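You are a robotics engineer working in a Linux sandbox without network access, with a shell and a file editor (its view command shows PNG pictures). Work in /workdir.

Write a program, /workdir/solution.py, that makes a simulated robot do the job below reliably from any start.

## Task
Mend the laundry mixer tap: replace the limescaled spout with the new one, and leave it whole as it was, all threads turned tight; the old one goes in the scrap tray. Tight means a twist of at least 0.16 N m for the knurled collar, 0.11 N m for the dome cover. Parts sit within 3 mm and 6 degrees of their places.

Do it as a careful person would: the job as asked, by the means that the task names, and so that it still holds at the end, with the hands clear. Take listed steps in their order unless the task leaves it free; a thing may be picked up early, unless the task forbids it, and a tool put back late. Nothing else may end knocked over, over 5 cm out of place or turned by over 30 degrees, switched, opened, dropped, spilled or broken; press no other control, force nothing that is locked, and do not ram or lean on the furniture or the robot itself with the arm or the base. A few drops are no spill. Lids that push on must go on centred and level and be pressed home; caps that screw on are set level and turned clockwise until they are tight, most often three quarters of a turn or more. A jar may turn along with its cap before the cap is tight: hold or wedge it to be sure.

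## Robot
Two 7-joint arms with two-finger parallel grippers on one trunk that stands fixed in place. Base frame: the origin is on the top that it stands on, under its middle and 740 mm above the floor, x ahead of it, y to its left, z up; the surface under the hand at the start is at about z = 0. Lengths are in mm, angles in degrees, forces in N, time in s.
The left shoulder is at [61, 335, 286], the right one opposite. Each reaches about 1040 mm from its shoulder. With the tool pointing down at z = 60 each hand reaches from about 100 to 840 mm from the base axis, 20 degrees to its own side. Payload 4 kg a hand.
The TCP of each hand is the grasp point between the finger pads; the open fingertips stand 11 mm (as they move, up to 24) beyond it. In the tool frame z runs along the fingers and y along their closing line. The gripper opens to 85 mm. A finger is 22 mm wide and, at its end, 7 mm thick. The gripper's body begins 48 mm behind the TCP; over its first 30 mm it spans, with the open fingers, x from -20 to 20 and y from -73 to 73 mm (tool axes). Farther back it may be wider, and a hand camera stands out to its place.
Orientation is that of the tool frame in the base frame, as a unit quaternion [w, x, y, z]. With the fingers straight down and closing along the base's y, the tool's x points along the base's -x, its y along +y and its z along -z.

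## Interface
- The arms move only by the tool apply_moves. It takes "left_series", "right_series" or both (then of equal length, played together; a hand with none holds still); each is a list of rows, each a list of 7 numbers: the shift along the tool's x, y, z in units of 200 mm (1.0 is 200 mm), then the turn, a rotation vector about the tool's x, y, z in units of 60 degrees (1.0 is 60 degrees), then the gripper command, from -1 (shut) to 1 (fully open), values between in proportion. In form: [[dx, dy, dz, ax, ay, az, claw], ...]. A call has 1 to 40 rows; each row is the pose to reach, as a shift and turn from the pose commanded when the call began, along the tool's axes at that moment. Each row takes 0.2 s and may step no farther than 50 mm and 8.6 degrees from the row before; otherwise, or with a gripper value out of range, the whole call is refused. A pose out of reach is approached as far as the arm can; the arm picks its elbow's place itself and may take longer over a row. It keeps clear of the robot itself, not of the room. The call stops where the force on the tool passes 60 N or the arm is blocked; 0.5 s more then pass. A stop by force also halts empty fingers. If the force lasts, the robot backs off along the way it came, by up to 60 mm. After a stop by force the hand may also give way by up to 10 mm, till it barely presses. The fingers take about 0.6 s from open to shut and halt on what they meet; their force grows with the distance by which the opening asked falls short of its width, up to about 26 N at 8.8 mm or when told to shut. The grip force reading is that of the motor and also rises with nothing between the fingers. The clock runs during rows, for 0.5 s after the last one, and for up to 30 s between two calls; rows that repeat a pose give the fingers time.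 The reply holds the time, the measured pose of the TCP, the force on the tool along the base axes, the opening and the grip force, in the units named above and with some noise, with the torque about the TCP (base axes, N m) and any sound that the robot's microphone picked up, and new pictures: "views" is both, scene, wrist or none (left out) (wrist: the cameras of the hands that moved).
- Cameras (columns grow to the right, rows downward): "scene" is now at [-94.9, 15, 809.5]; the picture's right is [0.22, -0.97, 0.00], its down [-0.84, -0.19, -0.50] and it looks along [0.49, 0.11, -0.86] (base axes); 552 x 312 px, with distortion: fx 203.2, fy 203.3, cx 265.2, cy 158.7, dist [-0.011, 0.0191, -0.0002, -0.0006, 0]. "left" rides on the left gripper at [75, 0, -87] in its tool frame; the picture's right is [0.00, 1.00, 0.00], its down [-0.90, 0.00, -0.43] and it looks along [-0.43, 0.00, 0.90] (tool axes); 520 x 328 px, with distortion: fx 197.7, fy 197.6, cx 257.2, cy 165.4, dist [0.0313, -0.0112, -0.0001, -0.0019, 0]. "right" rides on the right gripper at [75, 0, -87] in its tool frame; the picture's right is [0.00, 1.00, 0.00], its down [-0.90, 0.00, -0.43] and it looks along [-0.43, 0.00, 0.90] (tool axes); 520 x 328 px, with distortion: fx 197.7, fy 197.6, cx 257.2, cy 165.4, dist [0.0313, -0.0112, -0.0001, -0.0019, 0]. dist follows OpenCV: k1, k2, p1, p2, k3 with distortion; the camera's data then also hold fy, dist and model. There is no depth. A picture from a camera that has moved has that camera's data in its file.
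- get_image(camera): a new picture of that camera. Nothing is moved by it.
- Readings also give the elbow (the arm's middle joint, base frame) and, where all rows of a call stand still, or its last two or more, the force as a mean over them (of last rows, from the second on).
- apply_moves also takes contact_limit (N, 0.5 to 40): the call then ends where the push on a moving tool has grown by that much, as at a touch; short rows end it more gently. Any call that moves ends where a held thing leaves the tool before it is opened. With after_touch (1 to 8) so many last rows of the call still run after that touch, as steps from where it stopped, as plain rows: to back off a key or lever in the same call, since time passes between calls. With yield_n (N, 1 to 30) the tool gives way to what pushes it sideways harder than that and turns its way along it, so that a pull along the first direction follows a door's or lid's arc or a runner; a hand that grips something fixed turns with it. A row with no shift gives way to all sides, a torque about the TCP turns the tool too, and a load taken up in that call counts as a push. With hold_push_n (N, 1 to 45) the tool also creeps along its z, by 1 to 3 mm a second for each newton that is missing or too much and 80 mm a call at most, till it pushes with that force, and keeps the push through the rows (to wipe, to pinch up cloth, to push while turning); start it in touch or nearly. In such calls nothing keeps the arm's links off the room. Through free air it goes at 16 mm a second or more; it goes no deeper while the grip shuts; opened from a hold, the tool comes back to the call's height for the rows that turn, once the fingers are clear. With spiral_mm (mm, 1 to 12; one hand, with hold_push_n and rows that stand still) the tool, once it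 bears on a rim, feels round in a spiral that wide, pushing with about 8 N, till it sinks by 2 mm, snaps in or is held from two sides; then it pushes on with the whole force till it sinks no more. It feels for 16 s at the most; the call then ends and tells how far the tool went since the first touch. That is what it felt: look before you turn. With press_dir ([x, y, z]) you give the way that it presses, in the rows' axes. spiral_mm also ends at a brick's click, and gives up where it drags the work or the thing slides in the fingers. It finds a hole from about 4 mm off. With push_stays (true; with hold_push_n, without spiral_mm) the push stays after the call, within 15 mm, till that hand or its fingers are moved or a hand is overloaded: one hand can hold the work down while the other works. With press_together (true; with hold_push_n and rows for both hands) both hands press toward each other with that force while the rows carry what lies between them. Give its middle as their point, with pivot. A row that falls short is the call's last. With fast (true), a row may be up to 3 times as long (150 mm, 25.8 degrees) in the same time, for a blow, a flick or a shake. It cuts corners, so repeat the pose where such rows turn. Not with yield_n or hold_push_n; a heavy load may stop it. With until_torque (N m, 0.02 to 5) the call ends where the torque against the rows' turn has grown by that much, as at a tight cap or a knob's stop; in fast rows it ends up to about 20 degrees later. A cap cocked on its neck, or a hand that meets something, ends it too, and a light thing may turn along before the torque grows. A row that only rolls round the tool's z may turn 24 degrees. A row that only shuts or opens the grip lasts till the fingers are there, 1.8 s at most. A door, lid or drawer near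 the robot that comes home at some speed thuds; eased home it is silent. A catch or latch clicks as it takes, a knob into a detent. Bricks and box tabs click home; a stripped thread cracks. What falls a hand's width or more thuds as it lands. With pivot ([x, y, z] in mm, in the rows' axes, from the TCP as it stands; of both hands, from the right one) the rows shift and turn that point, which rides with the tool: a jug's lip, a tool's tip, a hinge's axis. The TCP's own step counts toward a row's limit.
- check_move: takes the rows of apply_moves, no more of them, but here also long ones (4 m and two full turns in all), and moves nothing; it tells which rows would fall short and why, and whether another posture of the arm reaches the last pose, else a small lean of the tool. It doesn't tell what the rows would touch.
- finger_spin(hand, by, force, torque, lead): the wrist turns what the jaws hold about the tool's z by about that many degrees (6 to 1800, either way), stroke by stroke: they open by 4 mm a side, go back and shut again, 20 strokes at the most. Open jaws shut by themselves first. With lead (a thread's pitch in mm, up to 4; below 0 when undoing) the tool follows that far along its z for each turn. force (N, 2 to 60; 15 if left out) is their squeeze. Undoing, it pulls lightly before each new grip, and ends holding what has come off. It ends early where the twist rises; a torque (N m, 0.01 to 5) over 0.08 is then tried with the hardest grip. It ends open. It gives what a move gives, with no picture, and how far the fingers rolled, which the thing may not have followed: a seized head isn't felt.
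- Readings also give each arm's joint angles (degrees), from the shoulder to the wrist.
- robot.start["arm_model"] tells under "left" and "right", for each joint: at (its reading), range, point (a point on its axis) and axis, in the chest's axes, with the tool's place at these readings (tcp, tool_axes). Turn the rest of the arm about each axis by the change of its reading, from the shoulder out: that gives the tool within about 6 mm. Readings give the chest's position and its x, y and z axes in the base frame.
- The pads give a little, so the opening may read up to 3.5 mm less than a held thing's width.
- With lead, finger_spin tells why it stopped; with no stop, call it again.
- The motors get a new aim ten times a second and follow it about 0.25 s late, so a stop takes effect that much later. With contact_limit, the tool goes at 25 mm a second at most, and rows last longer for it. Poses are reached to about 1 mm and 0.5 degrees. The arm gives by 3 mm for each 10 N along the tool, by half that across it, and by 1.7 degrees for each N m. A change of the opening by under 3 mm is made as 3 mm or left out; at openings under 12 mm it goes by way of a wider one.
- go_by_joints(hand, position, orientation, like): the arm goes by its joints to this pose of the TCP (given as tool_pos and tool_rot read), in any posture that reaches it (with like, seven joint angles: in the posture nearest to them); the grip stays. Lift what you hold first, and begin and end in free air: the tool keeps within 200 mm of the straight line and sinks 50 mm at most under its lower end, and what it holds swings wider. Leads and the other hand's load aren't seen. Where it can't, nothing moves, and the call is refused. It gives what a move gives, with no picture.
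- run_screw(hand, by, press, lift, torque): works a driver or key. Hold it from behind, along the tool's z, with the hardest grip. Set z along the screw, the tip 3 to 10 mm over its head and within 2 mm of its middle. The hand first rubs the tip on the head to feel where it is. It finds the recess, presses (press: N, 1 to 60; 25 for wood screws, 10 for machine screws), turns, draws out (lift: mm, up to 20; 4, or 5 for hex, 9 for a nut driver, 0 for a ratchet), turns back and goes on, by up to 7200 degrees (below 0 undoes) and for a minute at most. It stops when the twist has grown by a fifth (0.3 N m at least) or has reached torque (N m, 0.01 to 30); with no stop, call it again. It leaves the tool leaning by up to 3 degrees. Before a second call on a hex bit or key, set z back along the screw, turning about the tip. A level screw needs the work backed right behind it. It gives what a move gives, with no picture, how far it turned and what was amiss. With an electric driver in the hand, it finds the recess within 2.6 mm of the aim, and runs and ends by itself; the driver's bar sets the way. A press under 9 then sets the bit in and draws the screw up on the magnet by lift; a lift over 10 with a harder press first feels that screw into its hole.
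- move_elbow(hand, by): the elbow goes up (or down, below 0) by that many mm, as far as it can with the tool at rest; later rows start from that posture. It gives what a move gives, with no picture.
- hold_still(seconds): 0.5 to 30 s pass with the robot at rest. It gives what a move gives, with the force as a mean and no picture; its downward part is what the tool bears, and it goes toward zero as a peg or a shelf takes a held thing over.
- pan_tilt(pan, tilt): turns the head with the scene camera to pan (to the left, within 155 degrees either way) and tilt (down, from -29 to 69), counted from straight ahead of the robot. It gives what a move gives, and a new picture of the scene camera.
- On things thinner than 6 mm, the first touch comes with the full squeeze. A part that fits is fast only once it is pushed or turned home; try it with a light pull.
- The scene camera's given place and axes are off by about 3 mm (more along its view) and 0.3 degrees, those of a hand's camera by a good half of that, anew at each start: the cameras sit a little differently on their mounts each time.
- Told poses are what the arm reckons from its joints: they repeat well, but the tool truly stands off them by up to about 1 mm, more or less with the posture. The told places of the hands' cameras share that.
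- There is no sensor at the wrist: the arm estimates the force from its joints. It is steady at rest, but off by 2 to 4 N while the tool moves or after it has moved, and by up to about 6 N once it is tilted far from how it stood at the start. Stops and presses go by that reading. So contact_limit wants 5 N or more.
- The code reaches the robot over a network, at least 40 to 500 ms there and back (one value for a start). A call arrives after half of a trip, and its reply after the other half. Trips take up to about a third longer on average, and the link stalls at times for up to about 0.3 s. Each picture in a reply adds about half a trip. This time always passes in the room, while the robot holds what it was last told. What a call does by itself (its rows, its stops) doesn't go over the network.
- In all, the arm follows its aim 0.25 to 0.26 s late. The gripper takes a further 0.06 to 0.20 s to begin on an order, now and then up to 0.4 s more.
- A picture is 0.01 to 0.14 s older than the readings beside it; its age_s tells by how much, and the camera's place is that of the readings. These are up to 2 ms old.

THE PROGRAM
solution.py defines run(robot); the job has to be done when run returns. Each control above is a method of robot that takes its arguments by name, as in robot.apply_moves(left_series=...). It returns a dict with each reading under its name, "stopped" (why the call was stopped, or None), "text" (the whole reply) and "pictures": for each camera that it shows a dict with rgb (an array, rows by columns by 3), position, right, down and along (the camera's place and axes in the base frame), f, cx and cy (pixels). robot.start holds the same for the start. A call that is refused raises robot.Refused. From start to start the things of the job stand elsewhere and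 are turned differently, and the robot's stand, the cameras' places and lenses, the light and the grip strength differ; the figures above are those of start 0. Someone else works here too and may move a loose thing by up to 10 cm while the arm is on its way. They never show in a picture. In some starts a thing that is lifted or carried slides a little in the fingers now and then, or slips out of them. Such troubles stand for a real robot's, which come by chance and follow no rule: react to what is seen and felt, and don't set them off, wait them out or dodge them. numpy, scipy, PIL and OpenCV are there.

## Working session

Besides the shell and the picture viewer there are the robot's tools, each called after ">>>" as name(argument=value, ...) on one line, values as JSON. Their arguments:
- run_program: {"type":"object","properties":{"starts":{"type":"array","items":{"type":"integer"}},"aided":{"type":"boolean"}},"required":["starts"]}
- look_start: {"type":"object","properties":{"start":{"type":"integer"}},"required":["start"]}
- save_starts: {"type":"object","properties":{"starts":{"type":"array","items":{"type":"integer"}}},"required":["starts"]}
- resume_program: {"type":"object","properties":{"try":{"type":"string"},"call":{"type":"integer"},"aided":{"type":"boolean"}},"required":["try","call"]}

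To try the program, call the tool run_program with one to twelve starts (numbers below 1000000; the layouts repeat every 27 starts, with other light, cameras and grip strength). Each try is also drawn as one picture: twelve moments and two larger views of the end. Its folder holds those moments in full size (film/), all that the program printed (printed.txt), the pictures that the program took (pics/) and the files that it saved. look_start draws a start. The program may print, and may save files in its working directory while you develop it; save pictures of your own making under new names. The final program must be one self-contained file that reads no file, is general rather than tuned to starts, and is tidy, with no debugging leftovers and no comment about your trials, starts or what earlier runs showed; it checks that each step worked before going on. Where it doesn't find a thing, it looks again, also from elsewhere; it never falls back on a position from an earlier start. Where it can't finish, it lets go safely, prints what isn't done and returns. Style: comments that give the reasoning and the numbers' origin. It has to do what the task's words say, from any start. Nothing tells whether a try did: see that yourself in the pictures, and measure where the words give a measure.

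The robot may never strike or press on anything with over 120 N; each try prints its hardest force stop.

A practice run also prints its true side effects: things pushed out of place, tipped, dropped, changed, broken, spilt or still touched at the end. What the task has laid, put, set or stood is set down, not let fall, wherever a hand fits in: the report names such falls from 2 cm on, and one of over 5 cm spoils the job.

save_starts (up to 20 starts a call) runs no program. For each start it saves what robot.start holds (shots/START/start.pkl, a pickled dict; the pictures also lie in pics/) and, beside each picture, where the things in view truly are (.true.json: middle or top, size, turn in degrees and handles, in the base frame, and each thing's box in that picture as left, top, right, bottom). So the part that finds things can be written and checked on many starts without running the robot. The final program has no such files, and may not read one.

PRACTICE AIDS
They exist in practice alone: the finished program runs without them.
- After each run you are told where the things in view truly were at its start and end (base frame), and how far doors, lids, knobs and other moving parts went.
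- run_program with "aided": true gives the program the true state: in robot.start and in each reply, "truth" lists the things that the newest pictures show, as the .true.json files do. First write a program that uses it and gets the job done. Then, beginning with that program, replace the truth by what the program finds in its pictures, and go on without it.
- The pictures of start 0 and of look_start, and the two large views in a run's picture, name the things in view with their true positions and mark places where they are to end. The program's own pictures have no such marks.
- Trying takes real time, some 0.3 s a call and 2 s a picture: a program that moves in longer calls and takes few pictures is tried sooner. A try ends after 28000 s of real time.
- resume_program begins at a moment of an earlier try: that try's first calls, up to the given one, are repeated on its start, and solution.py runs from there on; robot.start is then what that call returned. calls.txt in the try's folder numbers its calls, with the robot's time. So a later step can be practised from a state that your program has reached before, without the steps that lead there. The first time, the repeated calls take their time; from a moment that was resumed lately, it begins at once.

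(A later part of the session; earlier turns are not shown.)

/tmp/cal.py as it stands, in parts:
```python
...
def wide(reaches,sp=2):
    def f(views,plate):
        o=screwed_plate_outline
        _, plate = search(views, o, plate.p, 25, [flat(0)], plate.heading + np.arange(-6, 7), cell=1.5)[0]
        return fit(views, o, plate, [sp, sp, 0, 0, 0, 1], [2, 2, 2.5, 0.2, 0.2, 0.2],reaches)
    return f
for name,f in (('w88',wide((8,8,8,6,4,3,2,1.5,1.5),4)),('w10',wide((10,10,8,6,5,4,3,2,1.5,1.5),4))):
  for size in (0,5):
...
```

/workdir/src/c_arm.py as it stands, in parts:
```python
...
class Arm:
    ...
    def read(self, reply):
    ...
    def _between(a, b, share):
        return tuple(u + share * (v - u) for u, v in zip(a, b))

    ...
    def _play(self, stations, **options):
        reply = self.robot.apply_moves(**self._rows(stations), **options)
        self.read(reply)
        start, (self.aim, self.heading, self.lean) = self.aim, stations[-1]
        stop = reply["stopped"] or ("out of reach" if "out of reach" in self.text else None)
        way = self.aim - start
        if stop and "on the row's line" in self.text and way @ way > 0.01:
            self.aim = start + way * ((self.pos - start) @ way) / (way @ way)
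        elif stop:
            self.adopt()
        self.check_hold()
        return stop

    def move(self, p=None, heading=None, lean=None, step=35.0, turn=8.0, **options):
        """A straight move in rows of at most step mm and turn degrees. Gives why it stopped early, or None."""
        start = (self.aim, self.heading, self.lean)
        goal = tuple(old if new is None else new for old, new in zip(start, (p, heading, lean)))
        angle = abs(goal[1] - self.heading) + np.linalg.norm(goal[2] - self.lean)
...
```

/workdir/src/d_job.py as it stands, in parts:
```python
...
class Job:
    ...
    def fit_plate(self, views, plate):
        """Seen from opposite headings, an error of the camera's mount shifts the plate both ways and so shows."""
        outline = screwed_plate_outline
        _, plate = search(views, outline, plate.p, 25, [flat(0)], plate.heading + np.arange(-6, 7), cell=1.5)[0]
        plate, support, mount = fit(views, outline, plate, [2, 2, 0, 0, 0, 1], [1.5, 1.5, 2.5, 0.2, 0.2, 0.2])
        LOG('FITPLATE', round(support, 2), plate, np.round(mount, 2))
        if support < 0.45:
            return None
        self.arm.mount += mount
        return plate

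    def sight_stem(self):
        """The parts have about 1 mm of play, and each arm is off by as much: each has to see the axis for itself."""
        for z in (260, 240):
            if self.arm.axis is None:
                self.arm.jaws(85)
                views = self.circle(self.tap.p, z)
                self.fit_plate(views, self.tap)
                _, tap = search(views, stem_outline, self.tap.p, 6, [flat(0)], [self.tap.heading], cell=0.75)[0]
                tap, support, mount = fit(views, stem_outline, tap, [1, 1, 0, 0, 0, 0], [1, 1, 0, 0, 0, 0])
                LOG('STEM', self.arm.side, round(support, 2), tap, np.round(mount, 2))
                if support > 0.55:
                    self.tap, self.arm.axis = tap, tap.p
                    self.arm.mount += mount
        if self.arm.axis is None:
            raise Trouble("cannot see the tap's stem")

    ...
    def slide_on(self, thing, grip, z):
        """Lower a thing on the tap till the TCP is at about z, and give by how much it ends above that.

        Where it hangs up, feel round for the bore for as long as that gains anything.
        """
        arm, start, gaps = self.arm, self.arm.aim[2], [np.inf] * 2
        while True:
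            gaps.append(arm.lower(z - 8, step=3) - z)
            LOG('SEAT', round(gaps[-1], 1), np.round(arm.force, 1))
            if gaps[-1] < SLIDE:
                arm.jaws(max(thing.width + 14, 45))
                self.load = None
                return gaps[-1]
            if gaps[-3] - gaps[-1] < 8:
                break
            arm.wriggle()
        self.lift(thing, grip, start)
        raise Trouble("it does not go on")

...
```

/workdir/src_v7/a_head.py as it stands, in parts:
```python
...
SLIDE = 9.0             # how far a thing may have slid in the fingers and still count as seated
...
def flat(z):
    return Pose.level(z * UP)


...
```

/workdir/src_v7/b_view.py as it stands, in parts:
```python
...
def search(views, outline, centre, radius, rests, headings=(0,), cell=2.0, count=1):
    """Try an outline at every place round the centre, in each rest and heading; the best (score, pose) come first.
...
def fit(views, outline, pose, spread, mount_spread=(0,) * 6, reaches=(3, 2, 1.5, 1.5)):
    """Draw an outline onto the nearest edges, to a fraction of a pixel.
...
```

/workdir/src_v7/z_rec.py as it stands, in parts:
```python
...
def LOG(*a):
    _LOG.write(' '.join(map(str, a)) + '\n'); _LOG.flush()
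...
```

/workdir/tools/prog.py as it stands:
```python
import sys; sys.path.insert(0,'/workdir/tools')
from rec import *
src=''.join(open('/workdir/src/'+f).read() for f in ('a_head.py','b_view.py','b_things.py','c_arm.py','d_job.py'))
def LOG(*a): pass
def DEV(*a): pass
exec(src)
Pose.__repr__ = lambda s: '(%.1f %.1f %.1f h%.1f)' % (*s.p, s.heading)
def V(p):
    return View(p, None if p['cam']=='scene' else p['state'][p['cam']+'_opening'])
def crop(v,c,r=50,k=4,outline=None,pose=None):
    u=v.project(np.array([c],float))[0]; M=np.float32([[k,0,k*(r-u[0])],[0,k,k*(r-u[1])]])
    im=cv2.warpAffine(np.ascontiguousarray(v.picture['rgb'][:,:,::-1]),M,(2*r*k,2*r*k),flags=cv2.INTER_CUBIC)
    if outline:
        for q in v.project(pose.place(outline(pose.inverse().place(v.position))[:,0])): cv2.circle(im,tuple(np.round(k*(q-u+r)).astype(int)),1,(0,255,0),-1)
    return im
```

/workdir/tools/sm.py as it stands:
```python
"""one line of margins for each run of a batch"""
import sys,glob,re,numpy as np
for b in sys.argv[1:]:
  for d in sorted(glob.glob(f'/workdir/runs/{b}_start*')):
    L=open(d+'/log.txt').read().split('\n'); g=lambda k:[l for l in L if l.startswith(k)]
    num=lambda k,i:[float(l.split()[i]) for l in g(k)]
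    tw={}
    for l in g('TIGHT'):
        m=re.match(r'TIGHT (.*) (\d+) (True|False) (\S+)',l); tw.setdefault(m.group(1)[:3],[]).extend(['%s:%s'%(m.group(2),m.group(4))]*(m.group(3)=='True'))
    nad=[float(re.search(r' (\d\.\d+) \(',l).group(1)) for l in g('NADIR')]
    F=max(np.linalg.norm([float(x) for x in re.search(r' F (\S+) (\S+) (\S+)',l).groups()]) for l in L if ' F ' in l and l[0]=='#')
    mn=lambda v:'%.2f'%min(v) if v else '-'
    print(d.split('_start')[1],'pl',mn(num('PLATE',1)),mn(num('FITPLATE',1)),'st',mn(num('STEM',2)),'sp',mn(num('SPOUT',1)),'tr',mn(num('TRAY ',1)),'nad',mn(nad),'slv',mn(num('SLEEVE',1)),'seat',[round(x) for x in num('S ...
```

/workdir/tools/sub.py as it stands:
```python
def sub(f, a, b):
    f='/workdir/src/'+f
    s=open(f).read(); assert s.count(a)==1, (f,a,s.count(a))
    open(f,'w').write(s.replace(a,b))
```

```bash
cd /workdir; python - <<'E'
s=open('/tmp/cal.py').read()
s=s.replace("for name,f in (('w88',wide((8,8,8,6,4,3,2,1.5,1.5),4)),('w10',wide((10,10,8,6,5,4,3,2,1.5,1.5),4))):","""def multi(views,plate):
    o=screwed_plate_outline
    _, plate = search(views, o, plate.p, 25, [flat(0)], plate.heading + np.arange(-6, 7), cell=1.5)[0]
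    return max((fit(views, o, plate, [4, 4, 0, 0, 0, 1], [2, 2, 2.5, 0.2, 0.2, 0.2], np.geomspace(r,1.5,r+1)) for r in (3,7,12)),key=lambda r:r[1])
for name,f in (('multi',multi),):""").replace("(0,5)","(0,4,6)")
open('/tmp/cal.py','w').write(s)
E
timeout 560 python /tmp/cal.py; tools/at 038_start159 "TRUE knurled collar" 0 14 190
```

```text
multi 0 132 err [0.9 1.5 2.6] sup [0.77 0.8  0.83] stem err [0.6 1.2 1.9] [0.94 0.95 0.97]
multi 4 66 err [0.8 1.5 2.3] sup [0.77 0.8  0.83] stem err [0.6 1.1 1.7] [0.94 0.95 0.97]
038_start150 stem 0.69 [ 4.2  1.8 -0.  -0.1  0.2  0.1] [-5.9 -0.8 -1.2  0.3  0.5 -0.4]
multi 6 66 err [0.9 1.5 2.3] sup [0.69 0.79 0.83] stem err [0.7 1.3 2.8] [0.57 0.95 0.96]
TRUE knurled collar [  1.   0. 198.] turn 6.0 tilt 0
#305 t678 l move<lower<slide_on<refit p 420.2 50.4 166.9 h 21.6 tl 0.2 0.0 F 0.1 -0.5 1.9 Mz 0.12 w 46.0 g 43 stopped in row 22 force
#306 t680 l move<lower<slide_on<refit p 420.2 50.4 166.9 h 21.6 tl 0.2 0.0 F 0.2 -0.5 1.6 Mz 0.14 w 46.0 g 42 stopped in row 4 force
SEAT 0.5 [ 0.2 -0.5  1.6]
#307 t681 l jaws<slide_on<refit<insist p 420.1 50.4 166.8 h 21.6 tl 0.2 0.0 F 0.4 -0.7 1.4 Mz 0.13 w 61.2 g 0 
#308 t682 l move<tighten<refit<insist p 420.2 50.4 166.9 h 21.6 tl 0.2 0.0 F 0.2 -0.6 1.3 Mz 0.14 w 61.2 g 0 
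#309 t684 l jaws<grasp<tighten<refit p 420.2 50.4 166.5 h 21.6 tl 0.2 0.0 F -0.1 -0.7 1.4 Mz 0.11 w 46.0 g 43 
#310 t687 l move<tighten<refit<insist p 420.1 50.6 165.8 h -98.6 tl -0.0 -0.2 F -1.0 -1.4 -0.2 Mz 0.04 w 46.0 g 43 
#311 t689 l jaws<tighten<refit<insist p 420.1 50.6 165.8 h -98.5 tl -0.0 -0.2 F -1.0 -1.6 -0.6 Mz 0.08 w 61.2 g 0 
TIGHT collar 0 False -0.04 0.08 -120
#312 t692 l move<tighten<refit<insist p 420.9 50.0 165.9 h 21.8 tl 0.0 -0.1 F -0.8 1.4 0.9 Mz -0.08 w 61.2 g 0 
#313 t694 l jaws<grasp<tighten<refit p 420.5 50.5 166.2 h 21.6 tl 0.0 -0.2 F -0.9 0.6 0.0 Mz -0.06 w 46.0 g 43 
#314 t697 l move<tighten<refit<insist p 420.4 50.3 165.7 h -98.6 tl -0.1 -0.1 F -1.1 0.5 -1.8 Mz 0.00 w 46.0 g 42 
#315 t698 l jaws<tighten<refit<insist p 420.5 50.4 165.6 h -98.5 tl 0.4 0.1 F -0.9 0.8 -1.6 Mz -0.03 w 61.2 g 0 
TIGHT collar 1 False 0.03 -0.03 -120
```

```bash
cd /workdir; cat > /tmp/e.py <<'E'
exec(open('/tmp/sub.py').read())
sub('d_job.py','''        """Seen from opposite headings, an error of the camera's mount shifts the plate both ways and so shows."""
''','''        """Seen from opposite headings, an error of the camera's mount shifts the plate both ways and so shows.

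        A large error needs a long reach, but a long reach may catch on a shadow: the best of three fits counts.
        """
''')
sub('d_job.py','''        plate, support, mount = fit(views, outline, plate, [2, 2, 0, 0, 0, 1], [1.5, 1.5, 2.5, 0.2, 0.2, 0.2])
''','''        spreads = [4, 4, 0, 0, 0, 1], [2, 2, 2.5, 0.2, 0.2, 0.2]
        fits = [fit(views, outline, plate, *spreads, np.geomspace(reach, 1.5, reach + 1)) for reach in (3, 7, 12)]
        plate, support, mount = max(fits, key=lambda result: result[1])
''')
sub('d_job.py','''        if support < 0.45:
            return None
        self.arm.mount''','''        if support < 0.58:
            return None
        self.arm.mount''')
sub('d_job.py','''                if support > 0.55:
                    self.tap, self''','''                if support > 0.75:
                    self.tap, self''')
E
python /tmp/e.py; tools/ev 038_start159 | sed -n '12,90p' | cut -c1-130 | grep -v "False"
```

```text
LAID handle 1.1 (571.0 190.5 0.0 h150.0)
FITPLATE 0.82 (420.9 50.5 0.0 h-179.9) [-0.02 -0.11 -0.26 -0.02  0.01  0.  ]
STEM left 0.96 (420.6 50.4 0.0 h-179.9) [-0.07 -0.21  0.    0.    0.    0.  ]
LAID dome cover -0.8 (550.6 330.5 0.0 h-90.0)
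LAID collar 0.9 (640.6 280.3 0.0 h-90.0)
LAID glide ring -0.3 (460.6 -139.6 0.0 h-150.0)
PLAN right 6 1.68 (371.2 264.5 8.9 h165.0)
FITPLATE 0.87 (420.7 50.9 0.0 h179.9) [-1.29  1.56 -1.06 -0.12 -0.13 -0.12]
STEM right 0.97 (420.5 50.6 0.0 h-179.9) [0.36 0.25 0.   0.   0.   0.  ]
TRAY 0.75 (289.1 282.5 0.0 h165.0)
TRAYZ 0.1
TRAY 0.8 (293.1 286.5 0.0 h165.0)
PLAN left 0 0.49 (420.6 50.4 78.5 h-179.9)
NADIR new spout 0.82 (324.6 -189.5 20.0 h174.6)
NADIR new spout 0.8 (324.4 -189.6 20.0 h174.1)
SLEEVE 0.78 [ 0.  -0.2 -1.6]
BORE 0.87 [0.4 0.3 1.5]
TRUE new spout [  0.7   0.  181.4] turn 0.0 tilt 1
SEAT -0.5 [-0.1  0.1 -2. ]
NADIR glide ring 0.87 (461.0 -138.7 0.1 h-150.0)
NADIR glide ring 0.03 (500.1 -143.3 0.1 h-150.0)
PRINT glide ring: it no longer lies where it was
TROUBLE glide ring Lost('it no longer lies where it was')
SIGHT glide ring 170 0.98 (449.7 -232.3 0.0 h90.3) t0 | 0.98 (449.7 -232.2 0.0 h0.1) t0 | 0.98 (449.7 -232.2 0.0 h135.0) t0 | 0.68
SIGHT glide ring 50 1.02 (450.1 -232.6 0.0 h0.1) t0 | 1.02 (450.1 -232.6 0.0 h-44.9) t0 | 0.40 (454.5 -230.9 8.1 h135.1) t4 | 0.24
FOUND glide ring (450.1 -232.6 0.0 h0.1) tilt 0 (0.0 0.0 0.0 h0.0)
TRUE glide ring [449.0, -233.0, 4.0] tilt 0 ERR [1.1 0.4 0. ] 0
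NADIR glide ring 0.87 (449.5 -232.9 0.0 h0.1)
NADIR glide ring 0.91 (449.1 -232.9 0.0 h0.1)
TRUE glide ring [  1.   1. 197.] turn 2.0 tilt 0
SEAT 0.7 [ 1.1 -0.2  1.3]
NADIR collar 0.89 (640.8 280.2 0.1 h-90.0)
NADIR collar 0.79 (640.3 279.9 0.1 h-90.0)
TRUE knurled collar [  1.   0. 198.] turn 6.0 tilt 0
SEAT 0.5 [ 0.2 -0.5  1.6]
TIGHT collar 8 True 0.77 0.02 -124
TIGHT collar 9 True 0.93 0.05 -4
NADIR dome cover 0.83 (552.0 330.0 0.1 h-90.0)
NADIR dome cover 0.76 (552.1 330.0 0.1 h-90.0)
TRUE dome cover [  0.   0. 190.] turn -174.0 tilt 2
SEAT 9.5 [-0.4  0.7  2.4]
SEAT 9.6 [ 1.  -1.  -0.2]
SEAT 9.6 [-2.9  1.4  1.5]
PRINT dome cover: it does not come free
TROUBLE dome cover Trouble('it does not come free')
LAID dome cover -2.3 (440.7 -139.6 0.0 h-150.0)
NADIR dome cover 0.87 (447.9 -137.1 0.1 h-150.0)
NADIR dome cover 0.77 (447.0 -136.6 0.1 h-150.0)
TRUE dome cover [  0.   0. 198.] turn 151.0 tilt 0
SEAT 1.8 [-1.1  1.4 -1. ]
TIGHT dome cover 3 True 0.16 -0.03 -113
TIGHT dome cover 7 True 0.81 -0.08 -80
TIGHT dome cover 8 True 0.34 0.03 -4
TURN 0.9 1.5
TRUE new spout [ 0.6  0.7 79.4] turn 2.0 tilt 1
TRUE knurled collar [  0.   0. 140.] turn 69.0 tilt 0
TURN 0.92 0.0
TRUE new spout [-0.3  0.  79.4] turn 0.0 tilt 1
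TRUE knurled collar [  0.   0. 140.] turn 69.0 tilt 0
NADIR handle 0.74 (571.5 190.7 0.0 h149.3)
NADIR handle 0.8 (571.0 190.6 0.0 h149.4)
TRUE tap handle [ -1.    0.7 198.5] turn 1.0 tilt 0
SEAT 1.0 [1.7 0.6 2.1]
SNAP [-4.2  4.2 21.5] [421.3  50.5 221.4] True
PRINT The tap is mended.
```

```bash
cd /workdir; tools/at 038_start159 "TRUE dome cover \[" 0 48 150 | sed -E 's/<refit(<insist)?//; s/<take_off(<remove)?//'
```

```text
TRUE dome cover [  0.   0. 190.] turn -174.0 tilt 2
#371 t809 l move<lower<slide_on p 420.4 50.3 186.9 h 21.7 tl 0.2 0.2 F -0.7 0.9 2.6 Mz 0.09 w 43.6 g 38 stopped in row 15 force
#372 t811 l move<lower<slide_on p 420.4 50.3 186.9 h 21.8 tl 0.2 0.2 F -0.4 0.7 2.4 Mz 0.12 w 43.6 g 37 stopped in row 4 force
SEAT 9.5 [-0.4  0.7  2.4]
#373 t828 l wriggle<slide_on p 420.5 50.4 187.0 h 20.0 tl 0.0 -0.2 F -0.6 2.1 7.6 Mz 0.12 w 43.6 g 38 the left tool went since the first 
#374 t830 l move<lower<slide_on p 420.5 50.4 187.0 h 19.7 tl 0.0 -0.2 F 1.0 -1.0 -0.2 Mz 0.07 w 43.6 g 37 stopped in row 3 force
SEAT 9.6 [ 1.  -1.  -0.2]
#375 t847 l wriggle<slide_on p 420.5 50.3 187.0 h 20.0 tl -0.1 -0.0 F -6.1 4.2 9.5 Mz 0.05 w 43.6 g 38 the left tool went since the first
#376 t848 l move<lower<slide_on p 420.5 50.3 187.0 h 21.0 tl -0.1 -0.0 F -2.9 1.4 1.5 Mz 0.00 w 43.6 g 38 stopped in row 3 force
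SEAT 9.6 [-2.9  1.4  1.5]
#377 t850 l move<lift<slide_on p 423.9 48.7 196.6 h 21.0 tl 0.2 -0.2 F -0.7 0.3 13.9 Mz -0.02 w 43.6 g 38 stopped in row 3 force
PRINT dome cover: it does not come free
TROUBLE dome cover Trouble('it does not come free')
#378 t852 l jaws<let_go<insist p 424.2 48.5 196.9 h 21.0 tl 0.3 -0.3 F -1.8 -0.7 0.5 Mz -0.07 w 65.6 g 0 
#379 t854 l move<rise<let_go<insist p 421.9 49.5 291.4 h 21.0 tl 0.2 0.2 F 0.9 1.2 -1.2 Mz -0.09 w 65.6 g 0 
#380 t859 l move<go<travel p 421.8 49.6 290.7 h -97.5 tl 0.2 0.1 F -0.1 0.0 0.6 Mz -0.04 w 65.6 g 0 
#381 t860 l move<go<travel p 421.8 49.7 241.8 h -97.4 tl 0.1 0.1 F 0.4 1.0 2.9 Mz 0.10 w 65.6 g 0 
#382 t862 l jaws p 421.9 50.0 241.9 h -97.4 tl 0.2 0.1 F 0.4 1.0 2.6 Mz 0.09 w 70.4 g 0 
#383 t863 l move<line_up<take p 421.9 50.0 196.3 h -97.4 tl 0.2 0.1 F -1.4 -0.5 0.1 Mz 0.13 w 70.4 g 0 
#384 t864 l move<line_up<take p 420.4 51.1 192.1 h -97.4 tl 0.1 0.1 F -1.1 0.2 1.4 Mz 0.11 w 70.4 g 0 
#385 t866 l move<line_up<take p 420.9 49.7 187.9 h -97.4 tl 0.1 0.1 F -0.7 0.3 1.5 Mz 0.10 w 70.4 g 0 
#386 t867 l move<lower<take p 420.6 50.0 168.3 h -97.4 tl 0.1 0.1 F 0.9 0.6 -0.1 Mz 0.04 w 70.4 g 0 
#387 t869 l jaws<grasp<take p 420.3 49.9 168.7 h -97.4 tl 0.2 0.1 F 1.1 0.6 -0.2 Mz 0.07 w 46.4 g 43 
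#388 t872 l move<unscrew p 420.7 50.4 168.5 h 22.7 tl 0.3 0.2 F -2.1 2.5 1.3 Mz -0.08 w 47.2 g 43 
#389 t874 l jaws<unscrew p 420.9 49.5 168.4 h 22.5 tl 0.2 0.0 F -2.5 0.3 0.8 Mz -0.02 w 62.0 g 0 
#390 t876 l move<unscrew p 420.7 49.9 168.5 h -97.7 tl 0.4 0.1 F -0.2 -0.4 -0.6 Mz -0.10 w 62.0 g 0 
#391 t878 l jaws<grasp<unscrew p 420.4 49.9 168.8 h -97.5 tl 0.2 0.1 F 0.3 -0.7 -0.5 Mz -0.12 w 47.2 g 43 
#392 t881 l move<unscrew p 421.0 50.6 169.2 h 22.6 tl 0.0 -0.1 F -0.6 1.2 -0.8 Mz -0.06 w 47.6 g 43 
#393 t882 l jaws<unscrew p 421.2 49.5 168.9 h 22.4 tl 0.0 -0.1 F -0.3 0.3 -1.4 Mz 0.02 w 62.4 g 0 
#394 t885 l move<unscrew p 421.1 49.7 169.1 h -97.9 tl 0.2 -0.0 F -0.8 0.7 -1.7 Mz -0.09 w 62.4 g 0 
#395 t887 l jaws<grasp<unscrew p 420.4 49.8 169.5 h -97.5 tl -0.1 -0.1 F -3.0 0.2 -1.2 Mz -0.09 w 47.6 g 42 
#396 t890 l move<unscrew p 421.2 50.9 169.7 h 22.8 tl 0.0 -0.1 F -1.5 2.3 1.1 Mz -0.22 w 47.6 g 43 
#397 t891 l jaws<unscrew p 421.2 49.7 169.7 h 22.4 tl 0.0 -0.1 F 0.2 1.3 -0.1 Mz -0.19 w 62.4 g 0 
#398 t894 l move<unscrew p 421.1 49.5 170.0 h -97.5 tl 0.3 0.3 F -1.1 0.5 -0.8 Mz -0.17 w 62.4 g 0 
#399 t896 l jaws<grasp<unscrew p 420.3 49.8 170.0 h -97.5 tl 0.2 -0.0 F -4.0 0.5 2.0 Mz -0.18 w 47.6 g 42 
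#400 t899 l move<unscrew p 421.2 50.8 170.5 h 22.7 tl 0.0 -0.1 F -1.2 2.3 0.0 Mz -0.04 w 47.6 g 44 
#401 t900 l jaws<unscrew p 420.5 49.8 170.0 h 22.6 tl 0.1 -0.1 F 0.7 1.0 0.0 Mz 0.01 w 62.4 g 0 
#402 t903 l move<unscrew p 421.4 50.2 170.1 h -97.7 tl 0.3 0.1 F -0.6 0.2 -0.1 Mz -0.14 w 62.4 g 0 
#403 t905 l jaws<grasp<unscrew p 420.4 50.0 170.0 h -97.5 tl 0.1 0.2 F -0.2 0.1 -0.2 Mz -0.16 w 47.6 g 43 
#404 t908 l move<unscrew p 420.8 50.5 170.5 h 22.6 tl 0.0 0.0 F -0.6 3.0 -1.2 Mz -0.10 w 47.6 g 42 
#405 t909 l move<unscrew p 420.8 50.5 170.5 h 22.5 tl 0.0 0.0 F 0.2 2.9 -6.5 Mz -0.05 w 47.6 g 42 
#406 t910 l move<unscrew p 420.8 50.5 170.5 h 22.5 tl 0.0 0.0 F -0.6 3.7 -2.4 Mz -0.07 w 47.6 g 43 
#407 t911 l jaws<unscrew p 421.1 49.5 170.3 h 22.5 tl 0.0 -0.1 F 0.5 2.1 -2.0 Mz -0.11 w 62.4 g 0 
#408 t914 l move<unscrew p 421.2 50.1 170.5 h -97.5 tl 0.4 0.1 F 0.1 0.4 0.0 Mz -0.05 w 62.4 g 0 
#409 t916 l jaws<grasp<unscrew p 420.3 50.4 170.4 h -97.4 tl 0.3 0.2 F -1.8 2.8 0.7 Mz -0.08 w 47.6 g 43 
#410 t919 l move<unscrew p 421.1 50.5 170.7 h 22.7 tl 0.2 0.0 F -2.5 2.2 1.1 Mz -0.09 w 47.2 g 42 
#411 t920 l move<unscrew p 421.1 50.5 170.7 h 22.6 tl 0.2 0.0 F -1.4 2.1 -4.4 Mz -0.01 w 47.2 g 42 
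#412 t921 l move<unscrew p 421.1 50.5 170.7 h 22.6 tl 0.2 0.0 F -2.4 2.8 -0.2 Mz 0.00 w 47.2 g 42 
#413 t923 l jaws<unscrew p 421.2 49.5 170.5 h 22.6 tl 0.2 0.0 F -1.0 0.2 -0.6 Mz -0.12 w 62.0 g 0 
```

```bash
cd /workdir; grep -E "^#37[3-7] " runs/038_start159/log.txt | sed -E 's/^(#[0-9]+).* J [-0-9 ]*/\1 /' ; echo; grep -h -o "stopped in row [0-9]* .*" runs/03[678]*/log.txt | sed -E 's/[0-9]+(\.[0-9]+)?/N/g; s/left|right/S/g' | sort | uniq -c | sort -rn | head; grep -c wriggle runs/03[0-8]*/log.txt | grep -v ":0"
```

```text
#373 the left tool went since the first touch: [0.1, 0.1, 0.1]
#374 stopped in row 3 (left hand): the force on the tool changed by as much as was asked; the commanded pose now lies on the row's line, as far along as the tool got
#375 the left tool went since the first touch: [0.0, 0.0, 0.0]
#376 stopped in row 3 (left hand): the force on the tool changed by as much as was asked; the commanded pose now lies on the row's line, as far along as the tool got
#377 stopped in row 3 (left hand): the force on the tool changed by as much as was asked; the commanded pose now lies on the row's line, as far along as the tool got

    797 stopped in row N (S hand): the force on the tool changed by as much as was asked; the commanded pose now lies on the row's line, as far along as the tool got
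    145 stopped in row N (S hand): the torque grew by the amount asked; the commanded pose is now the measured one
      2 stopped in row N (S hand): the held thing S the tool; the commanded pose is now the measured one
      2 stopped in row N (S hand): it sank and bears again, or is held from two sides; the commanded pose is now the measured one
runs/031_start111/log.txt:1
runs/031_start113/log.txt:4
runs/032_start16/log.txt:8
runs/032_start23/log.txt:3
runs/038_start152/log.txt:1
runs/038_start155/log.txt:1
runs/038_start159/log.txt:2
```

```bash
cd /workdir; cat > /tmp/e.py <<'E'
exec(open('/tmp/sub.py').read())
sub('c_arm.py','''            if stop:
                return stop
        return None
''','''            if stop:
                return stop
        if np.linalg.norm(self.pos - self.aim) > 3.5 and np.linalg.norm(self.force) < 6:
            # No push explains this miss: the hand gave way after some stop, and the kept aim went astray with it.
            LOG('ASTRAY', np.round(self.pos - self.aim, 1))
            self.aim = self.pos.copy()
            return self._play([self._between((self.aim, *goal[1:]), goal, share) for share in (0.3, 0.7, 1)], **options)
        return None
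''')
sub('d_job.py','''        Where it hangs up, feel round for the bore for as long as that gains anything.
''','''        Where it hangs up, feel round for the bore for as long as that gains anything. What then stays
        under 14 mm is a long slide in the fingers, since an edge would stop it higher up.
''')
sub('d_job.py','''            if gaps[-1] < SLIDE:
''','''            if gaps[-1] < (SLIDE if len(gaps) == 3 else 14):
''')
E
python /tmp/e.py; ./mk; cat runs/0[23]*/log.txt | grep "^SEAT" | awk '$2>4{printf "%s ", $2}'; echo; sed -i "s/'F%.0f'%F,/'F%.0f'%F,*[l for l in g('ASTRAY')][:4],/" tools/sm.py
```

```text
spout glide collar dome handle spout glide collar dome handle spout glide collar dome handle spout glide collar dome handle spout glide collar dome handle spout glide collar dome handle spout glide collar dome handle spout glide collar dome handle spout glide collar dome handle spout glide collar dome handle spout glide collar dome handle 6.1 15.0 68.6 41.5 37.9 35.3 17.8 11.9 8.6 58.5 27.2 5.8 13.0 4.9 13.7 12.7 12.3 11.8 67.8 38.6 34.8 33.5 52.5 38.1 27.2 17.4 30.3 17.0 6.2 13.7 6.6 5.1 5.9 9.6 6.8 4.3 7.7 6.5 17.9 9.5 9.6 9.6 
```

>>> run_program(starts=[155,159,160,161,162,163,164,165,166,167,168,169], aided=true)

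```text
start 155: the program ran to its end; ended at 901 s after 453 calls; force stops 0; side effects: none; picture: runs/039_start155/film.png
truly, at the start (base frame, mm): new spout middle [336.0, -310.0, 59.0], turned -71.0 degrees; glide ring middle [319.0, -50.0, 134.0], turned -90.0 degrees; knurled collar middle [320.0, -50.0, 145.0], turned -90.0 degrees; dome cover middle [320.0, -50.0, 160.0], turned -90.0 degrees; tap handle middle [282.0, -50.0, 190.0], turned -90.0 degrees; limescaled spout middle [241.0, -50.0, 117.0], turned -90.0 degrees; mixer scrap top [339.0, 237.0, 4.0], turned -72.0 degrees; scrap tray middle [339.0, 237.0, 14.0], turned -72.0 degrees
truly, at the end (base frame, mm): new spout middle [242.0, -51.0, 118.0], turned -90.0 degrees; glide ring middle [320.0, -50.0, 135.0], turned -150.0 degrees; knurled collar middle [320.0, -50.0, 145.0], turned 9.0 degrees; dome cover middle [320.0, -50.0, 160.0], turned 14.0 degrees; tap handle middle [282.0, -51.0, 190.0], turned -89.0 degrees; limescaled spout middle [341.0, 234.0, 31.0], turned -72.0 degrees; mixer scrap top [339.0, 237.0, 4.0], turned -72.0 degrees; spout stand middle [346.0, -307.0, 24.0], turned -71.0 degrees
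The tap is mended.

start 159: the program ran to its end; ended at 883 s after 430 calls; force stops 0; side effects: none; picture: runs/039_start159/film.png
truly, at the start (base frame, mm): new spout middle [246.0, -183.0, 59.0], turned -95.0 degrees; glide ring middle [419.0, 50.0, 134.0], turned -90.0 degrees; knurled collar middle [420.0, 50.0, 145.0], turned -90.0 degrees; dome cover middle [420.0, 50.0, 160.0], turned -90.0 degrees; tap handle middle [382.0, 50.0, 190.0], turned -90.0 degrees; limescaled spout middle [341.0, 50.0, 117.0], turned -90.0 degrees; mixer scrap top [292.0, 286.0, 4.0], turned -106.0 degrees; spout stand middle [256.0, -184.0, 24.0], turned -95.0 degrees; leaflet middle [673.0, -157.0, 133.0], turned -93.0 degrees
truly, at the end (base frame, mm): new spout middle [342.0, 49.0, 118.0], turned -90.0 degrees; glide ring middle [421.0, 50.0, 135.0], turned -151.0 degrees; knurled collar middle [420.0, 50.0, 145.0], turned -86.0 degrees; dome cover middle [420.0, 50.0, 160.0], turned -28.0 degrees; tap handle middle [382.0, 50.0, 190.0], turned -90.0 degrees; limescaled spout middle [289.0, 284.0, 31.0], turned -105.0 degrees; mixer scrap top [292.0, 286.0, 4.0], turned -106.0 degrees; scrap tray middle [292.0, 286.0, 14.0], turned -106.0 degrees
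The tap is mended.

start 160: the program ran to its end; ended at 776 s after 450 calls; force stops 0; side effects: none; picture: runs/039_start160/film.png
truly, at the start (base frame, mm): new spout middle [333.0, -262.0, 59.0], turned -78.0 degrees; glide ring middle [419.0, -50.0, 134.0], turned -90.0 degrees; knurled collar middle [420.0, -50.0, 145.0], turned -90.0 degrees; dome cover middle [420.0, -50.0, 160.0], turned -90.0 degrees; tap handle middle [382.0, -50.0, 190.0], turned -90.0 degrees; limescaled spout middle [341.0, -50.0, 117.0], turned -90.0 degrees; mixer scrap top [291.0, 193.0, 4.0], turned -99.0 degrees; spout stand middle [343.0, -259.0, 24.0], turned -78.0 degrees; leaflet middle [679.0, -199.0, 133.0], turned -91.0 degrees; scrap tray middle [291.0, 193.0, 14.0], turned -99.0 degrees
truly, at the end (base frame, mm): new spout middle [342.0, -49.0, 118.0], turned -91.0 degrees; glide ring middle [420.0, -51.0, 135.0], turned -31.0 degrees; knurled collar middle [420.0, -50.0, 145.0], turned 29.0 degrees; dome cover middle [420.0, -50.0, 160.0], turned -2.0 degrees; tap handle middle [382.0, -50.0, 190.0], turned -90.0 degrees; limescaled spout middle [289.0, 191.0, 31.0], turned -99.0 degrees; mixer scrap top [291.0, 193.0, 4.0], turned -99.0 degrees; spout stand middle [343.0, -259.0, 24.0], turned -78.0 degrees
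The tap is mended.

start 161: the program ran to its end; ended at 898 s after 453 calls; force stops 0; side effects: none; picture: runs/039_start161/film.png
truly, at the start (base frame, mm): new spout middle [273.0, -356.0, 59.0], turned -87.0 degrees; glide ring middle [419.0, -100.0, 134.0], turned -90.0 degrees; knurled collar middle [420.0, -100.0, 145.0], turned -90.0 degrees; dome cover middle [420.0, -100.0, 160.0], turned -90.0 degrees; tap handle middle [382.0, -100.0, 190.0], turned -90.0 degrees; limescaled spout middle [341.0, -100.0, 117.0], turned -90.0 degrees; mixer scrap top [369.0, 132.0, 4.0], turned -61.0 degrees; scrap tray middle [369.0, 132.0, 14.0], turned -61.0 degrees; spout stand middle [284.0, -355.0, 24.0], turned -87.0 degrees
truly, at the end (base frame, mm): new spout middle [342.0, -100.0, 118.0], turned -90.0 degrees; glide ring middle [420.0, -100.0, 135.0], turned 149.0 degrees; knurled collar middle [420.0, -100.0, 145.0], turned 47.0 degrees; dome cover middle [420.0, -100.0, 160.0], turned -162.0 degrees; tap handle middle [382.0, -100.0, 190.0], turned -90.0 degrees; limescaled spout middle [365.0, 129.0, 31.0], turned -63.0 degrees; mixer scrap top [369.0, 132.0, 4.0], turned -61.0 degrees; spout stand middle [284.0, -355.0, 24.0], turned -87.0 degrees
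collar: it no longer lies where it was
The tap is mended.

start 162: the program ran to its end; ended at 728 s after 418 calls; force stops 0; side effects: none; picture: runs/039_start162/film.png
truly, at the start (base frame, mm): new spout middle [301.0, -201.0, 59.0], turned -109.0 degrees; glide ring middle [419.0, 0.0, 134.0], turned -90.0 degrees; knurled collar middle [420.0, 0.0, 145.0], turned -90.0 degrees; dome cover middle [420.0, 0.0, 160.0], turned -90.0 degrees; tap handle middle [382.0, 0.0, 190.0], turned -90.0 degrees; limescaled spout middle [341.0, 0.0, 117.0], turned -90.0 degrees; mixer scrap top [467.0, 304.0, 4.0], turned -59.0 degrees; spout stand middle [311.0, -205.0, 24.0], turned -109.0 degrees
truly, at the end (base frame, mm): new spout middle [342.0, 0.0, 118.0], turned -91.0 degrees; glide ring middle [421.0, 0.0, 135.0], turned 148.0 degrees; knurled collar middle [420.0, 0.0, 145.0], turned -28.0 degrees; dome cover middle [420.0, 0.0, 160.0], turned -73.0 degrees; tap handle middle [382.0, -1.0, 190.0], turned -89.0 degrees; limescaled spout middle [472.0, 303.0, 31.0], turned -60.0 degrees; mixer scrap top [467.0, 304.0, 4.0], turned -59.0 degrees
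The tap is mended.

start 163: the program ran to its end; ended at 836 s after 484 calls; force stops 0; side effects: none; picture: runs/039_start163/film.png
truly, at the start (base frame, mm): new spout middle [327.0, -179.0, 59.0], turned -123.0 degrees; glide ring middle [369.0, 50.0, 134.0], turned -90.0 degrees; knurled collar middle [370.0, 50.0, 145.0], turned -90.0 degrees; dome cover middle [370.0, 50.0, 160.0], turned -90.0 degrees; tap handle middle [332.0, 50.0, 190.0], turned -90.0 degrees; limescaled spout middle [291.0, 50.0, 117.0], turned -90.0 degrees; mixer scrap top [319.0, 386.0, 4.0], turned -110.0 degrees
truly, at the end (base frame, mm): new spout middle [292.0, 51.0, 118.0], turned -91.0 degrees; glide ring middle [370.0, 49.0, 135.0], turned -101.0 degrees; knurled collar middle [370.0, 50.0, 145.0], turned 47.0 degrees; dome cover middle [370.0, 50.0, 160.0], turned 2.0 degrees; tap handle middle [332.0, 50.0, 190.0], turned -90.0 degrees; limescaled spout middle [313.0, 386.0, 31.0], turned 72.0 degrees; mixer scrap top [319.0, 386.0, 4.0], turned -110.0 degrees; scrap tray middle [319.0, 386.0, 14.0], turned -110.0 degrees
dome cover: it no longer lies where it was
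The tap is mended.

start 164: the program ran to its end; ended at 864 s after 441 calls; force stops 0; side effects: none; picture: runs/039_start164/film.png
truly, at the start (base frame, mm): new spout middle [276.0, -236.0, 59.0], turned -116.0 degrees; glide ring middle [419.0, -50.0, 134.0], turned -90.0 degrees; knurled collar middle [420.0, -50.0, 145.0], turned -90.0 degrees; dome cover middle [420.0, -50.0, 160.0], turned -90.0 degrees; tap handle middle [382.0, -50.0, 190.0], turned -90.0 degrees; limescaled spout middle [341.0, -50.0, 117.0], turned -90.0 degrees; mixer scrap top [337.0, 257.0, 4.0], turned -106.0 degrees; scrap tray middle [337.0, 257.0, 14.0], turned -106.0 degrees; spout stand middle [286.0, -241.0, 24.0], turned -116.0 degrees
truly, at the end (base frame, mm): new spout middle [342.0, -50.0, 118.0], turned -91.0 degrees; glide ring middle [420.0, -50.0, 135.0], turned -122.0 degrees; knurled collar middle [420.0, -50.0, 145.0], turned 8.0 degrees; dome cover middle [420.0, -50.0, 160.0], turned -37.0 degrees; tap handle middle [382.0, -50.0, 190.0], turned -91.0 degrees; limescaled spout middle [341.0, 258.0, 31.0], turned -105.0 degrees; mixer scrap top [337.0, 257.0, 4.0], turned -106.0 degrees; leaflet middle [588.0, -394.0, 133.0], turned -107.0 degrees
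The tap is mended.

start 165: the program ran to its end; ended at 880 s after 429 calls; force stops 0; side effects: none; picture: runs/039_start165/film.png
truly, at the start (base frame, mm): new spout middle [371.0, -235.0, 59.0], turned -97.0 degrees; glide ring middle [419.0, -50.0, 134.0], turned -90.0 degrees; knurled collar middle [420.0, -50.0, 145.0], turned -90.0 degrees; dome cover middle [420.0, -50.0, 160.0], turned -90.0 degrees; tap handle middle [382.0, -50.0, 190.0], turned -90.0 degrees; limescaled spout middle [341.0, -50.0, 117.0], turned -90.0 degrees; mixer scrap top [272.0, 163.0, 4.0], turned -72.0 degrees; scrap tray middle [272.0, 163.0, 14.0], turned -72.0 degrees; spout stand middle [381.0, -237.0, 24.0], turned -97.0 degrees
truly, at the end (base frame, mm): new spout middle [342.0, -50.0, 118.0], turned -90.0 degrees; glide ring middle [420.0, -50.0, 135.0], turned -121.0 degrees; knurled collar middle [420.0, -50.0, 145.0], turned 44.0 degrees; dome cover middle [420.0, -50.0, 160.0], turned 118.0 degrees; tap handle middle [382.0, -50.0, 190.0], turned -90.0 degrees; limescaled spout middle [271.0, 165.0, 31.0], turned -71.0 degrees; mixer scrap top [272.0, 163.0, 4.0], turned -72.0 degrees
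The tap is mended.

start 166: the program ran to its end; ended at 955 s after 470 calls; force stops 0; side effects: none; picture: runs/039_start166/film.png
truly, at the start (base frame, mm): new spout middle [411.0, -256.0, 59.0], turned -121.0 degrees; glide ring middle [419.0, -50.0, 134.0], turned -90.0 degrees; knurled collar middle [420.0, -50.0, 145.0], turned -90.0 degrees; dome cover middle [420.0, -50.0, 160.0], turned -90.0 degrees; tap handle middle [382.0, -50.0, 190.0], turned -90.0 degrees; limescaled spout middle [341.0, -50.0, 117.0], turned -90.0 degrees; mixer scrap top [274.0, 266.0, 4.0], turned -101.0 degrees
truly, at the end (base frame, mm): new spout middle [342.0, -50.0, 118.0], turned -90.0 degrees; glide ring middle [421.0, -50.0, 135.0], turned -91.0 degrees; knurled collar middle [420.0, -50.0, 145.0], turned -46.0 degrees; dome cover middle [420.0, -50.0, 160.0], turned -32.0 degrees; tap handle middle [382.0, -50.0, 190.0], turned -89.0 degrees; limescaled spout middle [268.0, 270.0, 31.0], turned -102.0 degrees; mixer scrap top [274.0, 266.0, 4.0], turned -101.0 degrees
The tap is mended.

start 167: the program ran to its end; ended at 832 s after 474 calls; force stops 0; side effects: none; picture: runs/039_start167/film.png
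truly, at the start (base frame, mm): new spout middle [290.0, -263.0, 59.0], turned -79.0 degrees; glide ring middle [269.0, -100.0, 134.0], turned -90.0 degrees; knurled collar middle [270.0, -100.0, 145.0], turned -90.0 degrees; dome cover middle [270.0, -100.0, 160.0], turned -90.0 degrees; tap handle middle [232.0, -100.0, 190.0], turned -90.0 degrees; limescaled spout middle [191.0, -100.0, 117.0], turned -90.0 degrees; mixer scrap top [268.0, 165.0, 4.0], turned -97.0 degrees; scrap tray middle [268.0, 165.0, 14.0], turned -97.0 degrees
truly, at the end (base frame, mm): new spout middle [192.0, -100.0, 118.0], turned -90.0 degrees; glide ring middle [271.0, -100.0, 135.0], turned -121.0 degrees; knurled collar middle [270.0, -100.0, 145.0], turned 16.0 degrees; dome cover middle [270.0, -100.0, 160.0], turned -165.0 degrees; tap handle middle [232.0, -100.0, 190.0], turned -91.0 degrees; limescaled spout middle [266.0, 165.0, 31.0], turned -99.0 degrees; mixer scrap top [268.0, 165.0, 4.0], turned -97.0 degrees; leaflet middle [566.0, -395.0, 133.0], turned -90.0 degrees; spout stand middle [301.0, -261.0, 24.0], turned -79.0 degrees
The tap is mended.

start 168: the program ran to its end; ended at 1050 s after 583 calls; force stops 0; side effects: none; picture: runs/039_start168/film.png
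truly, at the start (base frame, mm): new spout middle [304.0, -239.0, 59.0], turned -98.0 degrees; glide ring middle [419.0, -50.0, 134.0], turned -90.0 degrees; knurled collar middle [420.0, -50.0, 145.0], turned -90.0 degrees; dome cover middle [420.0, -50.0, 160.0], turned -90.0 degrees; tap handle middle [382.0, -50.0, 190.0], turned -90.0 degrees; limescaled spout middle [341.0, -50.0, 117.0], turned -90.0 degrees; mixer scrap top [476.0, 285.0, 4.0], turned -68.0 degrees; scrap tray middle [476.0, 285.0, 14.0], turned -68.0 degrees; spout stand middle [315.0, -240.0, 24.0], turned -98.0 degrees
truly, at the end (base frame, mm): new spout middle [342.0, -50.0, 117.0], turned -90.0 degrees; glide ring middle [420.0, -51.0, 135.0], turned -151.0 degrees; knurled collar middle [420.0, -50.0, 145.0], turned 81.0 degrees; dome cover middle [420.0, -50.0, 160.0], turned 136.0 degrees; tap handle middle [382.0, -50.0, 190.0], turned -90.0 degrees; limescaled spout middle [473.0, 282.0, 31.0], turned -69.0 degrees; mixer scrap top [476.0, 285.0, 4.0], turned -68.0 degrees
collar: it slipped out of the fingers
collar: it slipped out of the fingers
dome cover: it no longer lies where it was
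The tap is mended.

start 169: the program ran to its end; ended at 807 s after 434 calls; force stops 0; side effects: none; picture: runs/039_start169/film.png
truly, at the start (base frame, mm): new spout middle [346.0, -219.0, 59.0], turned -119.0 degrees; glide ring middle [319.0, 0.0, 134.0], turned -90.0 degrees; knurled collar middle [320.0, 0.0, 145.0], turned -90.0 degrees; dome cover middle [320.0, 0.0, 160.0], turned -90.0 degrees; tap handle middle [282.0, 0.0, 190.0], turned -90.0 degrees; limescaled spout middle [241.0, 0.0, 117.0], turned -90.0 degrees; mixer scrap top [355.0, 260.0, 4.0], turned -79.0 degrees; leaflet middle [590.0, -247.0, 133.0], turned -89.0 degrees; spout stand middle [355.0, -224.0, 24.0], turned -119.0 degrees; scrap tray middle [355.0, 260.0, 14.0], turned -79.0 degrees
truly, at the end (base frame, mm): new spout middle [242.0, 0.0, 117.0], turned -90.0 degrees; glide ring middle [320.0, -1.0, 135.0], turned -120.0 degrees; knurled collar middle [320.0, 0.0, 145.0], turned 23.0 degrees; dome cover middle [320.0, 0.0, 160.0], turned 8.0 degrees; tap handle middle [282.0, 0.0, 190.0], turned -90.0 degrees; limescaled spout middle [357.0, 263.0, 31.0], turned -81.0 degrees; mixer scrap top [355.0, 260.0, 4.0], turned -79.0 degrees
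The tap is mended.
```

```bash
cd /workdir; python tools/sm.py 039
```

```text
155 pl 0.63 0.80 st 0.95 sp 0.55 tr 0.66 nad 0.71 slv 0.74 seat [0, 1, 0, 0, 1] tw 9:0.67 10:0.53 / 6:0.73 7:0.69 turn [-1.0, 0.0] F22 | 
159 pl 0.61 0.82 st 0.96 sp 0.52 tr 0.75 nad 0.68 slv 0.82 seat [-1, 1, 0, 0, 1] tw 9:0.84 10:0.88 / 6:0.95 7:0.68 turn [-1.0, 0.0] F24 | 
160 pl 0.63 0.80 st 0.95 sp 0.63 tr 0.71 nad 0.71 slv 0.79 seat [0, 1, -1, 0, 1] tw 8:0.5 9:0.59 / 5:0.12 6:0.5 7:0.57 turn [-1.0, 0.0] F20 | 
161 pl 0.61 0.78 st 0.95 sp 0.58 tr 0.63 nad 0.09 slv 0.66 seat [-1, 0, 0, 5, 1] tw 8:0.69 9:0.6 / 6:0.64 7:0.62 turn [-2.5, 0.0] F23 | collar: it no longer lies where it was
162 pl 0.58 0.81 st 0.95 sp 0.61 tr 0.70 nad 0.74 slv 0.78 seat [0, 0, 0, 0, 1] tw 8:0.74 9:0.97 / 5:0.51 6:0.5 turn [-1.0, 0.0] F21 | 
163 pl 0.65 0.86 st 0.97 sp 0.59 tr 0.72 nad 0.07 slv 0.80 seat [-1, 1, 0, 1, 1] tw 4:0.01 7:0.02 9:0.6 10:0.59 / 6:0.49 7:0.29 8:0.82 turn [-0.5] F23 ASTRAY [-3.5  2.2 -0.9] ASTRAY [ 3.1 -1.9  0.4] | dome cover: it no longer lies where it was
164 pl 0.62 0.84 st 0.94 sp 0.60 tr 0.73 nad 0.58 slv 0.79 seat [0, 0, 0, 1, 1] tw 9:0.85 10:0.58 / 6:0.57 7:0.64 turn [-1.0, 0.0] F22 | 
165 pl 0.64 0.84 st 0.97 sp 0.60 tr 0.63 nad 0.69 slv 0.87 seat [0, 0, 0, 1, 1] tw 8:0.54 9:0.39 / 5:0.85 6:0.89 turn [0.0] F25 | 
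166 pl 0.62 0.82 st 0.96 sp 0.56 tr 0.74 nad 0.67 slv 0.78 seat [0, 2, 0, 1, 1] tw 3:0.03 8:0.34 9:0.82 / 6:0.77 7:0.3 turn [-2.5, 0.0] F22 | 
167 pl 0.63 0.83 st 0.96 sp 0.62 tr 0.68 nad 0.60 slv 0.81 seat [-1, 0, 0, 1, 1] tw 8:0.69 9:0.58 / 0:0.01 4:-0.02 5:0.12 6:0.43 7:0.62 turn [-1.0, 0.0] F23 | 
168 pl 0.59 0.84 st 0.97 sp 0.61 tr 0.66 nad 0.07 slv 0.84 seat [0, 0, 1, 1, 2] tw 7:0.04 8:0.55 9:0.8 / 5:0.51 6:0.55 turn [-1.0, 0.0] F22 | collar: it slipped out of the fingers; collar: it slipped out of the fingers; dome cover: it no longer lies where it was
169 pl 0.63 0.85 st 0.97 sp 0.59 tr 0.68 nad 0.69 slv 0.79 seat [-1, 1, 0, 1, 1] tw 9:0.61 10:0.73 / 5:0.46 6:0.63 turn [-1.0, 0.0] F23 | 
```

```bash
cd /workdir; tools/at 039_start163 ASTRAY 3 6 160; grep -n "^SEAT \(1[0-9]\|8\)" runs/02[3-9]*/log.txt runs/03*/log.txt | cut -c1-70; tools/rv 039_start168 | head -12
```

```text
#336 t601 l jaws<pick_up<refit<insist p 369.4 49.7 162.7 h -2.1 tl -0.0 -0.2 F 3.2 0.4 0.3 Mz 0.26 w 70.9 g 0 
#337 t603 l move<rise<travel<pick_up p 369.6 49.9 250.1 h -2.1 tl 0.1 -0.2 F 2.8 -0.1 -0.4 Mz 0.32 w 70.9 g 0 
#338 t606 l move<go<travel<pick_up p 496.8 384.7 249.1 h -74.4 tl -0.1 -0.2 F 2.9 -0.2 -1.3 Mz -0.02 w 70.9 g 0 
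ASTRAY [-3.5  2.2 -0.9]
#339 t608 l move<go<travel<pick_up p 499.3 382.0 250.2 h -74.4 tl -0.2 -0.0 F 1.3 -0.7 -0.8 Mz 0.02 w 70.9 g 0 
#340 t610 l move<go<travel<pick_up p 499.7 382.0 113.0 h -74.4 tl -0.2 -0.0 F 2.0 0.1 1.6 Mz 0.14 w 70.9 g 0 
#341 pic left look<look_at<pick_up<refit
NADIR dome cover 0.87 (519.1 309.9 0.0 h-90.0)
#342 t611 l move<go<pick_up<refit p 519.4 309.7 113.9 h -74.4 tl -0.2 -0.0 F 3.4 0.1 -1.1 Mz 0.07 w 70.9 g 0 
#343 t613 l move<go<pick_up<refit p 519.2 309.4 69.3 h -74.4 tl -0.2 -0.0 F 2.6 0.6 -0.1 Mz 0.11 w 70.9 g 0 
runs/024_start109/log.txt:235:SEAT 15.0 [ 0.5 -0.3 -0.7]
runs/029_start107/log.txt:641:SEAT 17.8 [ 0.6  0.  -0.6]
runs/029_start107/log.txt:644:SEAT 11.9 [ 1.   1.7 -1. ]
runs/029_start107/log.txt:647:SEAT 8.6 [ 2.6  2.2 -0.4]
runs/031_start111/log.txt:469:SEAT 13.0 [-1.9 -2.   1.1]
runs/031_start113/log.txt:466:SEAT 13.7 [-1.7 -0.4  3.6]
runs/031_start113/log.txt:469:SEAT 12.7 [ 1.7 -1.4  2.1]
runs/031_start113/log.txt:472:SEAT 12.3 [-1.  -0.3  1.2]
runs/031_start113/log.txt:475:SEAT 11.8 [-1.2 -0.5  1.1]
runs/032_start16/log.txt:670:SEAT 17.4 [ 2.3 -0.3 -1.7]
runs/032_start23/log.txt:558:SEAT 17.0 [-0.4 -1.1 -3.5]
runs/032_start23/log.txt:891:SEAT 13.7 [-1.   3.1 -0.1]
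runs/038_start155/log.txt:1008:SEAT 17.9 [-0.4  1.6  1. ]
LAID handle 1 (310 130 0 h-120)
LAID dome cover -0 (580 -19 0 h-60)
>>> collar Lost('it slipped out of the fingers')
LAID collar -0 (430 -389 0 h-90)
SIGHT collar 170 0.91 (430 -388 0 h-44) t0 | 0.91 (430 -388 0 h-90) t0 | 0.90 (430 -388 0 h-179) t0 | 0.66 (430 -389 7 h45) t0
SIGHT collar 50 0.80 (430 -389 0 h45) t0 | 0.38 (430 -389 10 h0) t2 | 0.37 (430 -389 6 h44) t23 | 0.19 (445 -428 0 h-135) t0
FOUND collar (430 -389 0 h45) tilt 0 (0 0 0 h0)
TRUE knurled collar [430.0, -390.0, 6.0] tilt 0 ERR [0 0 0. ] 0
LAID glide ring 0 (570 90 0 h-60)
TRAYZ 0.1
>>> collar Lost('it slipped out of the fingers')
SIGHT collar 170 0.89 (430 -387 0 h45) t0 | 0.89 (430 -387 0 h-134) t0 | 0.67 (429 -388 7 h90) t0 | 0.64 (429 -388 5 h45) t9
```

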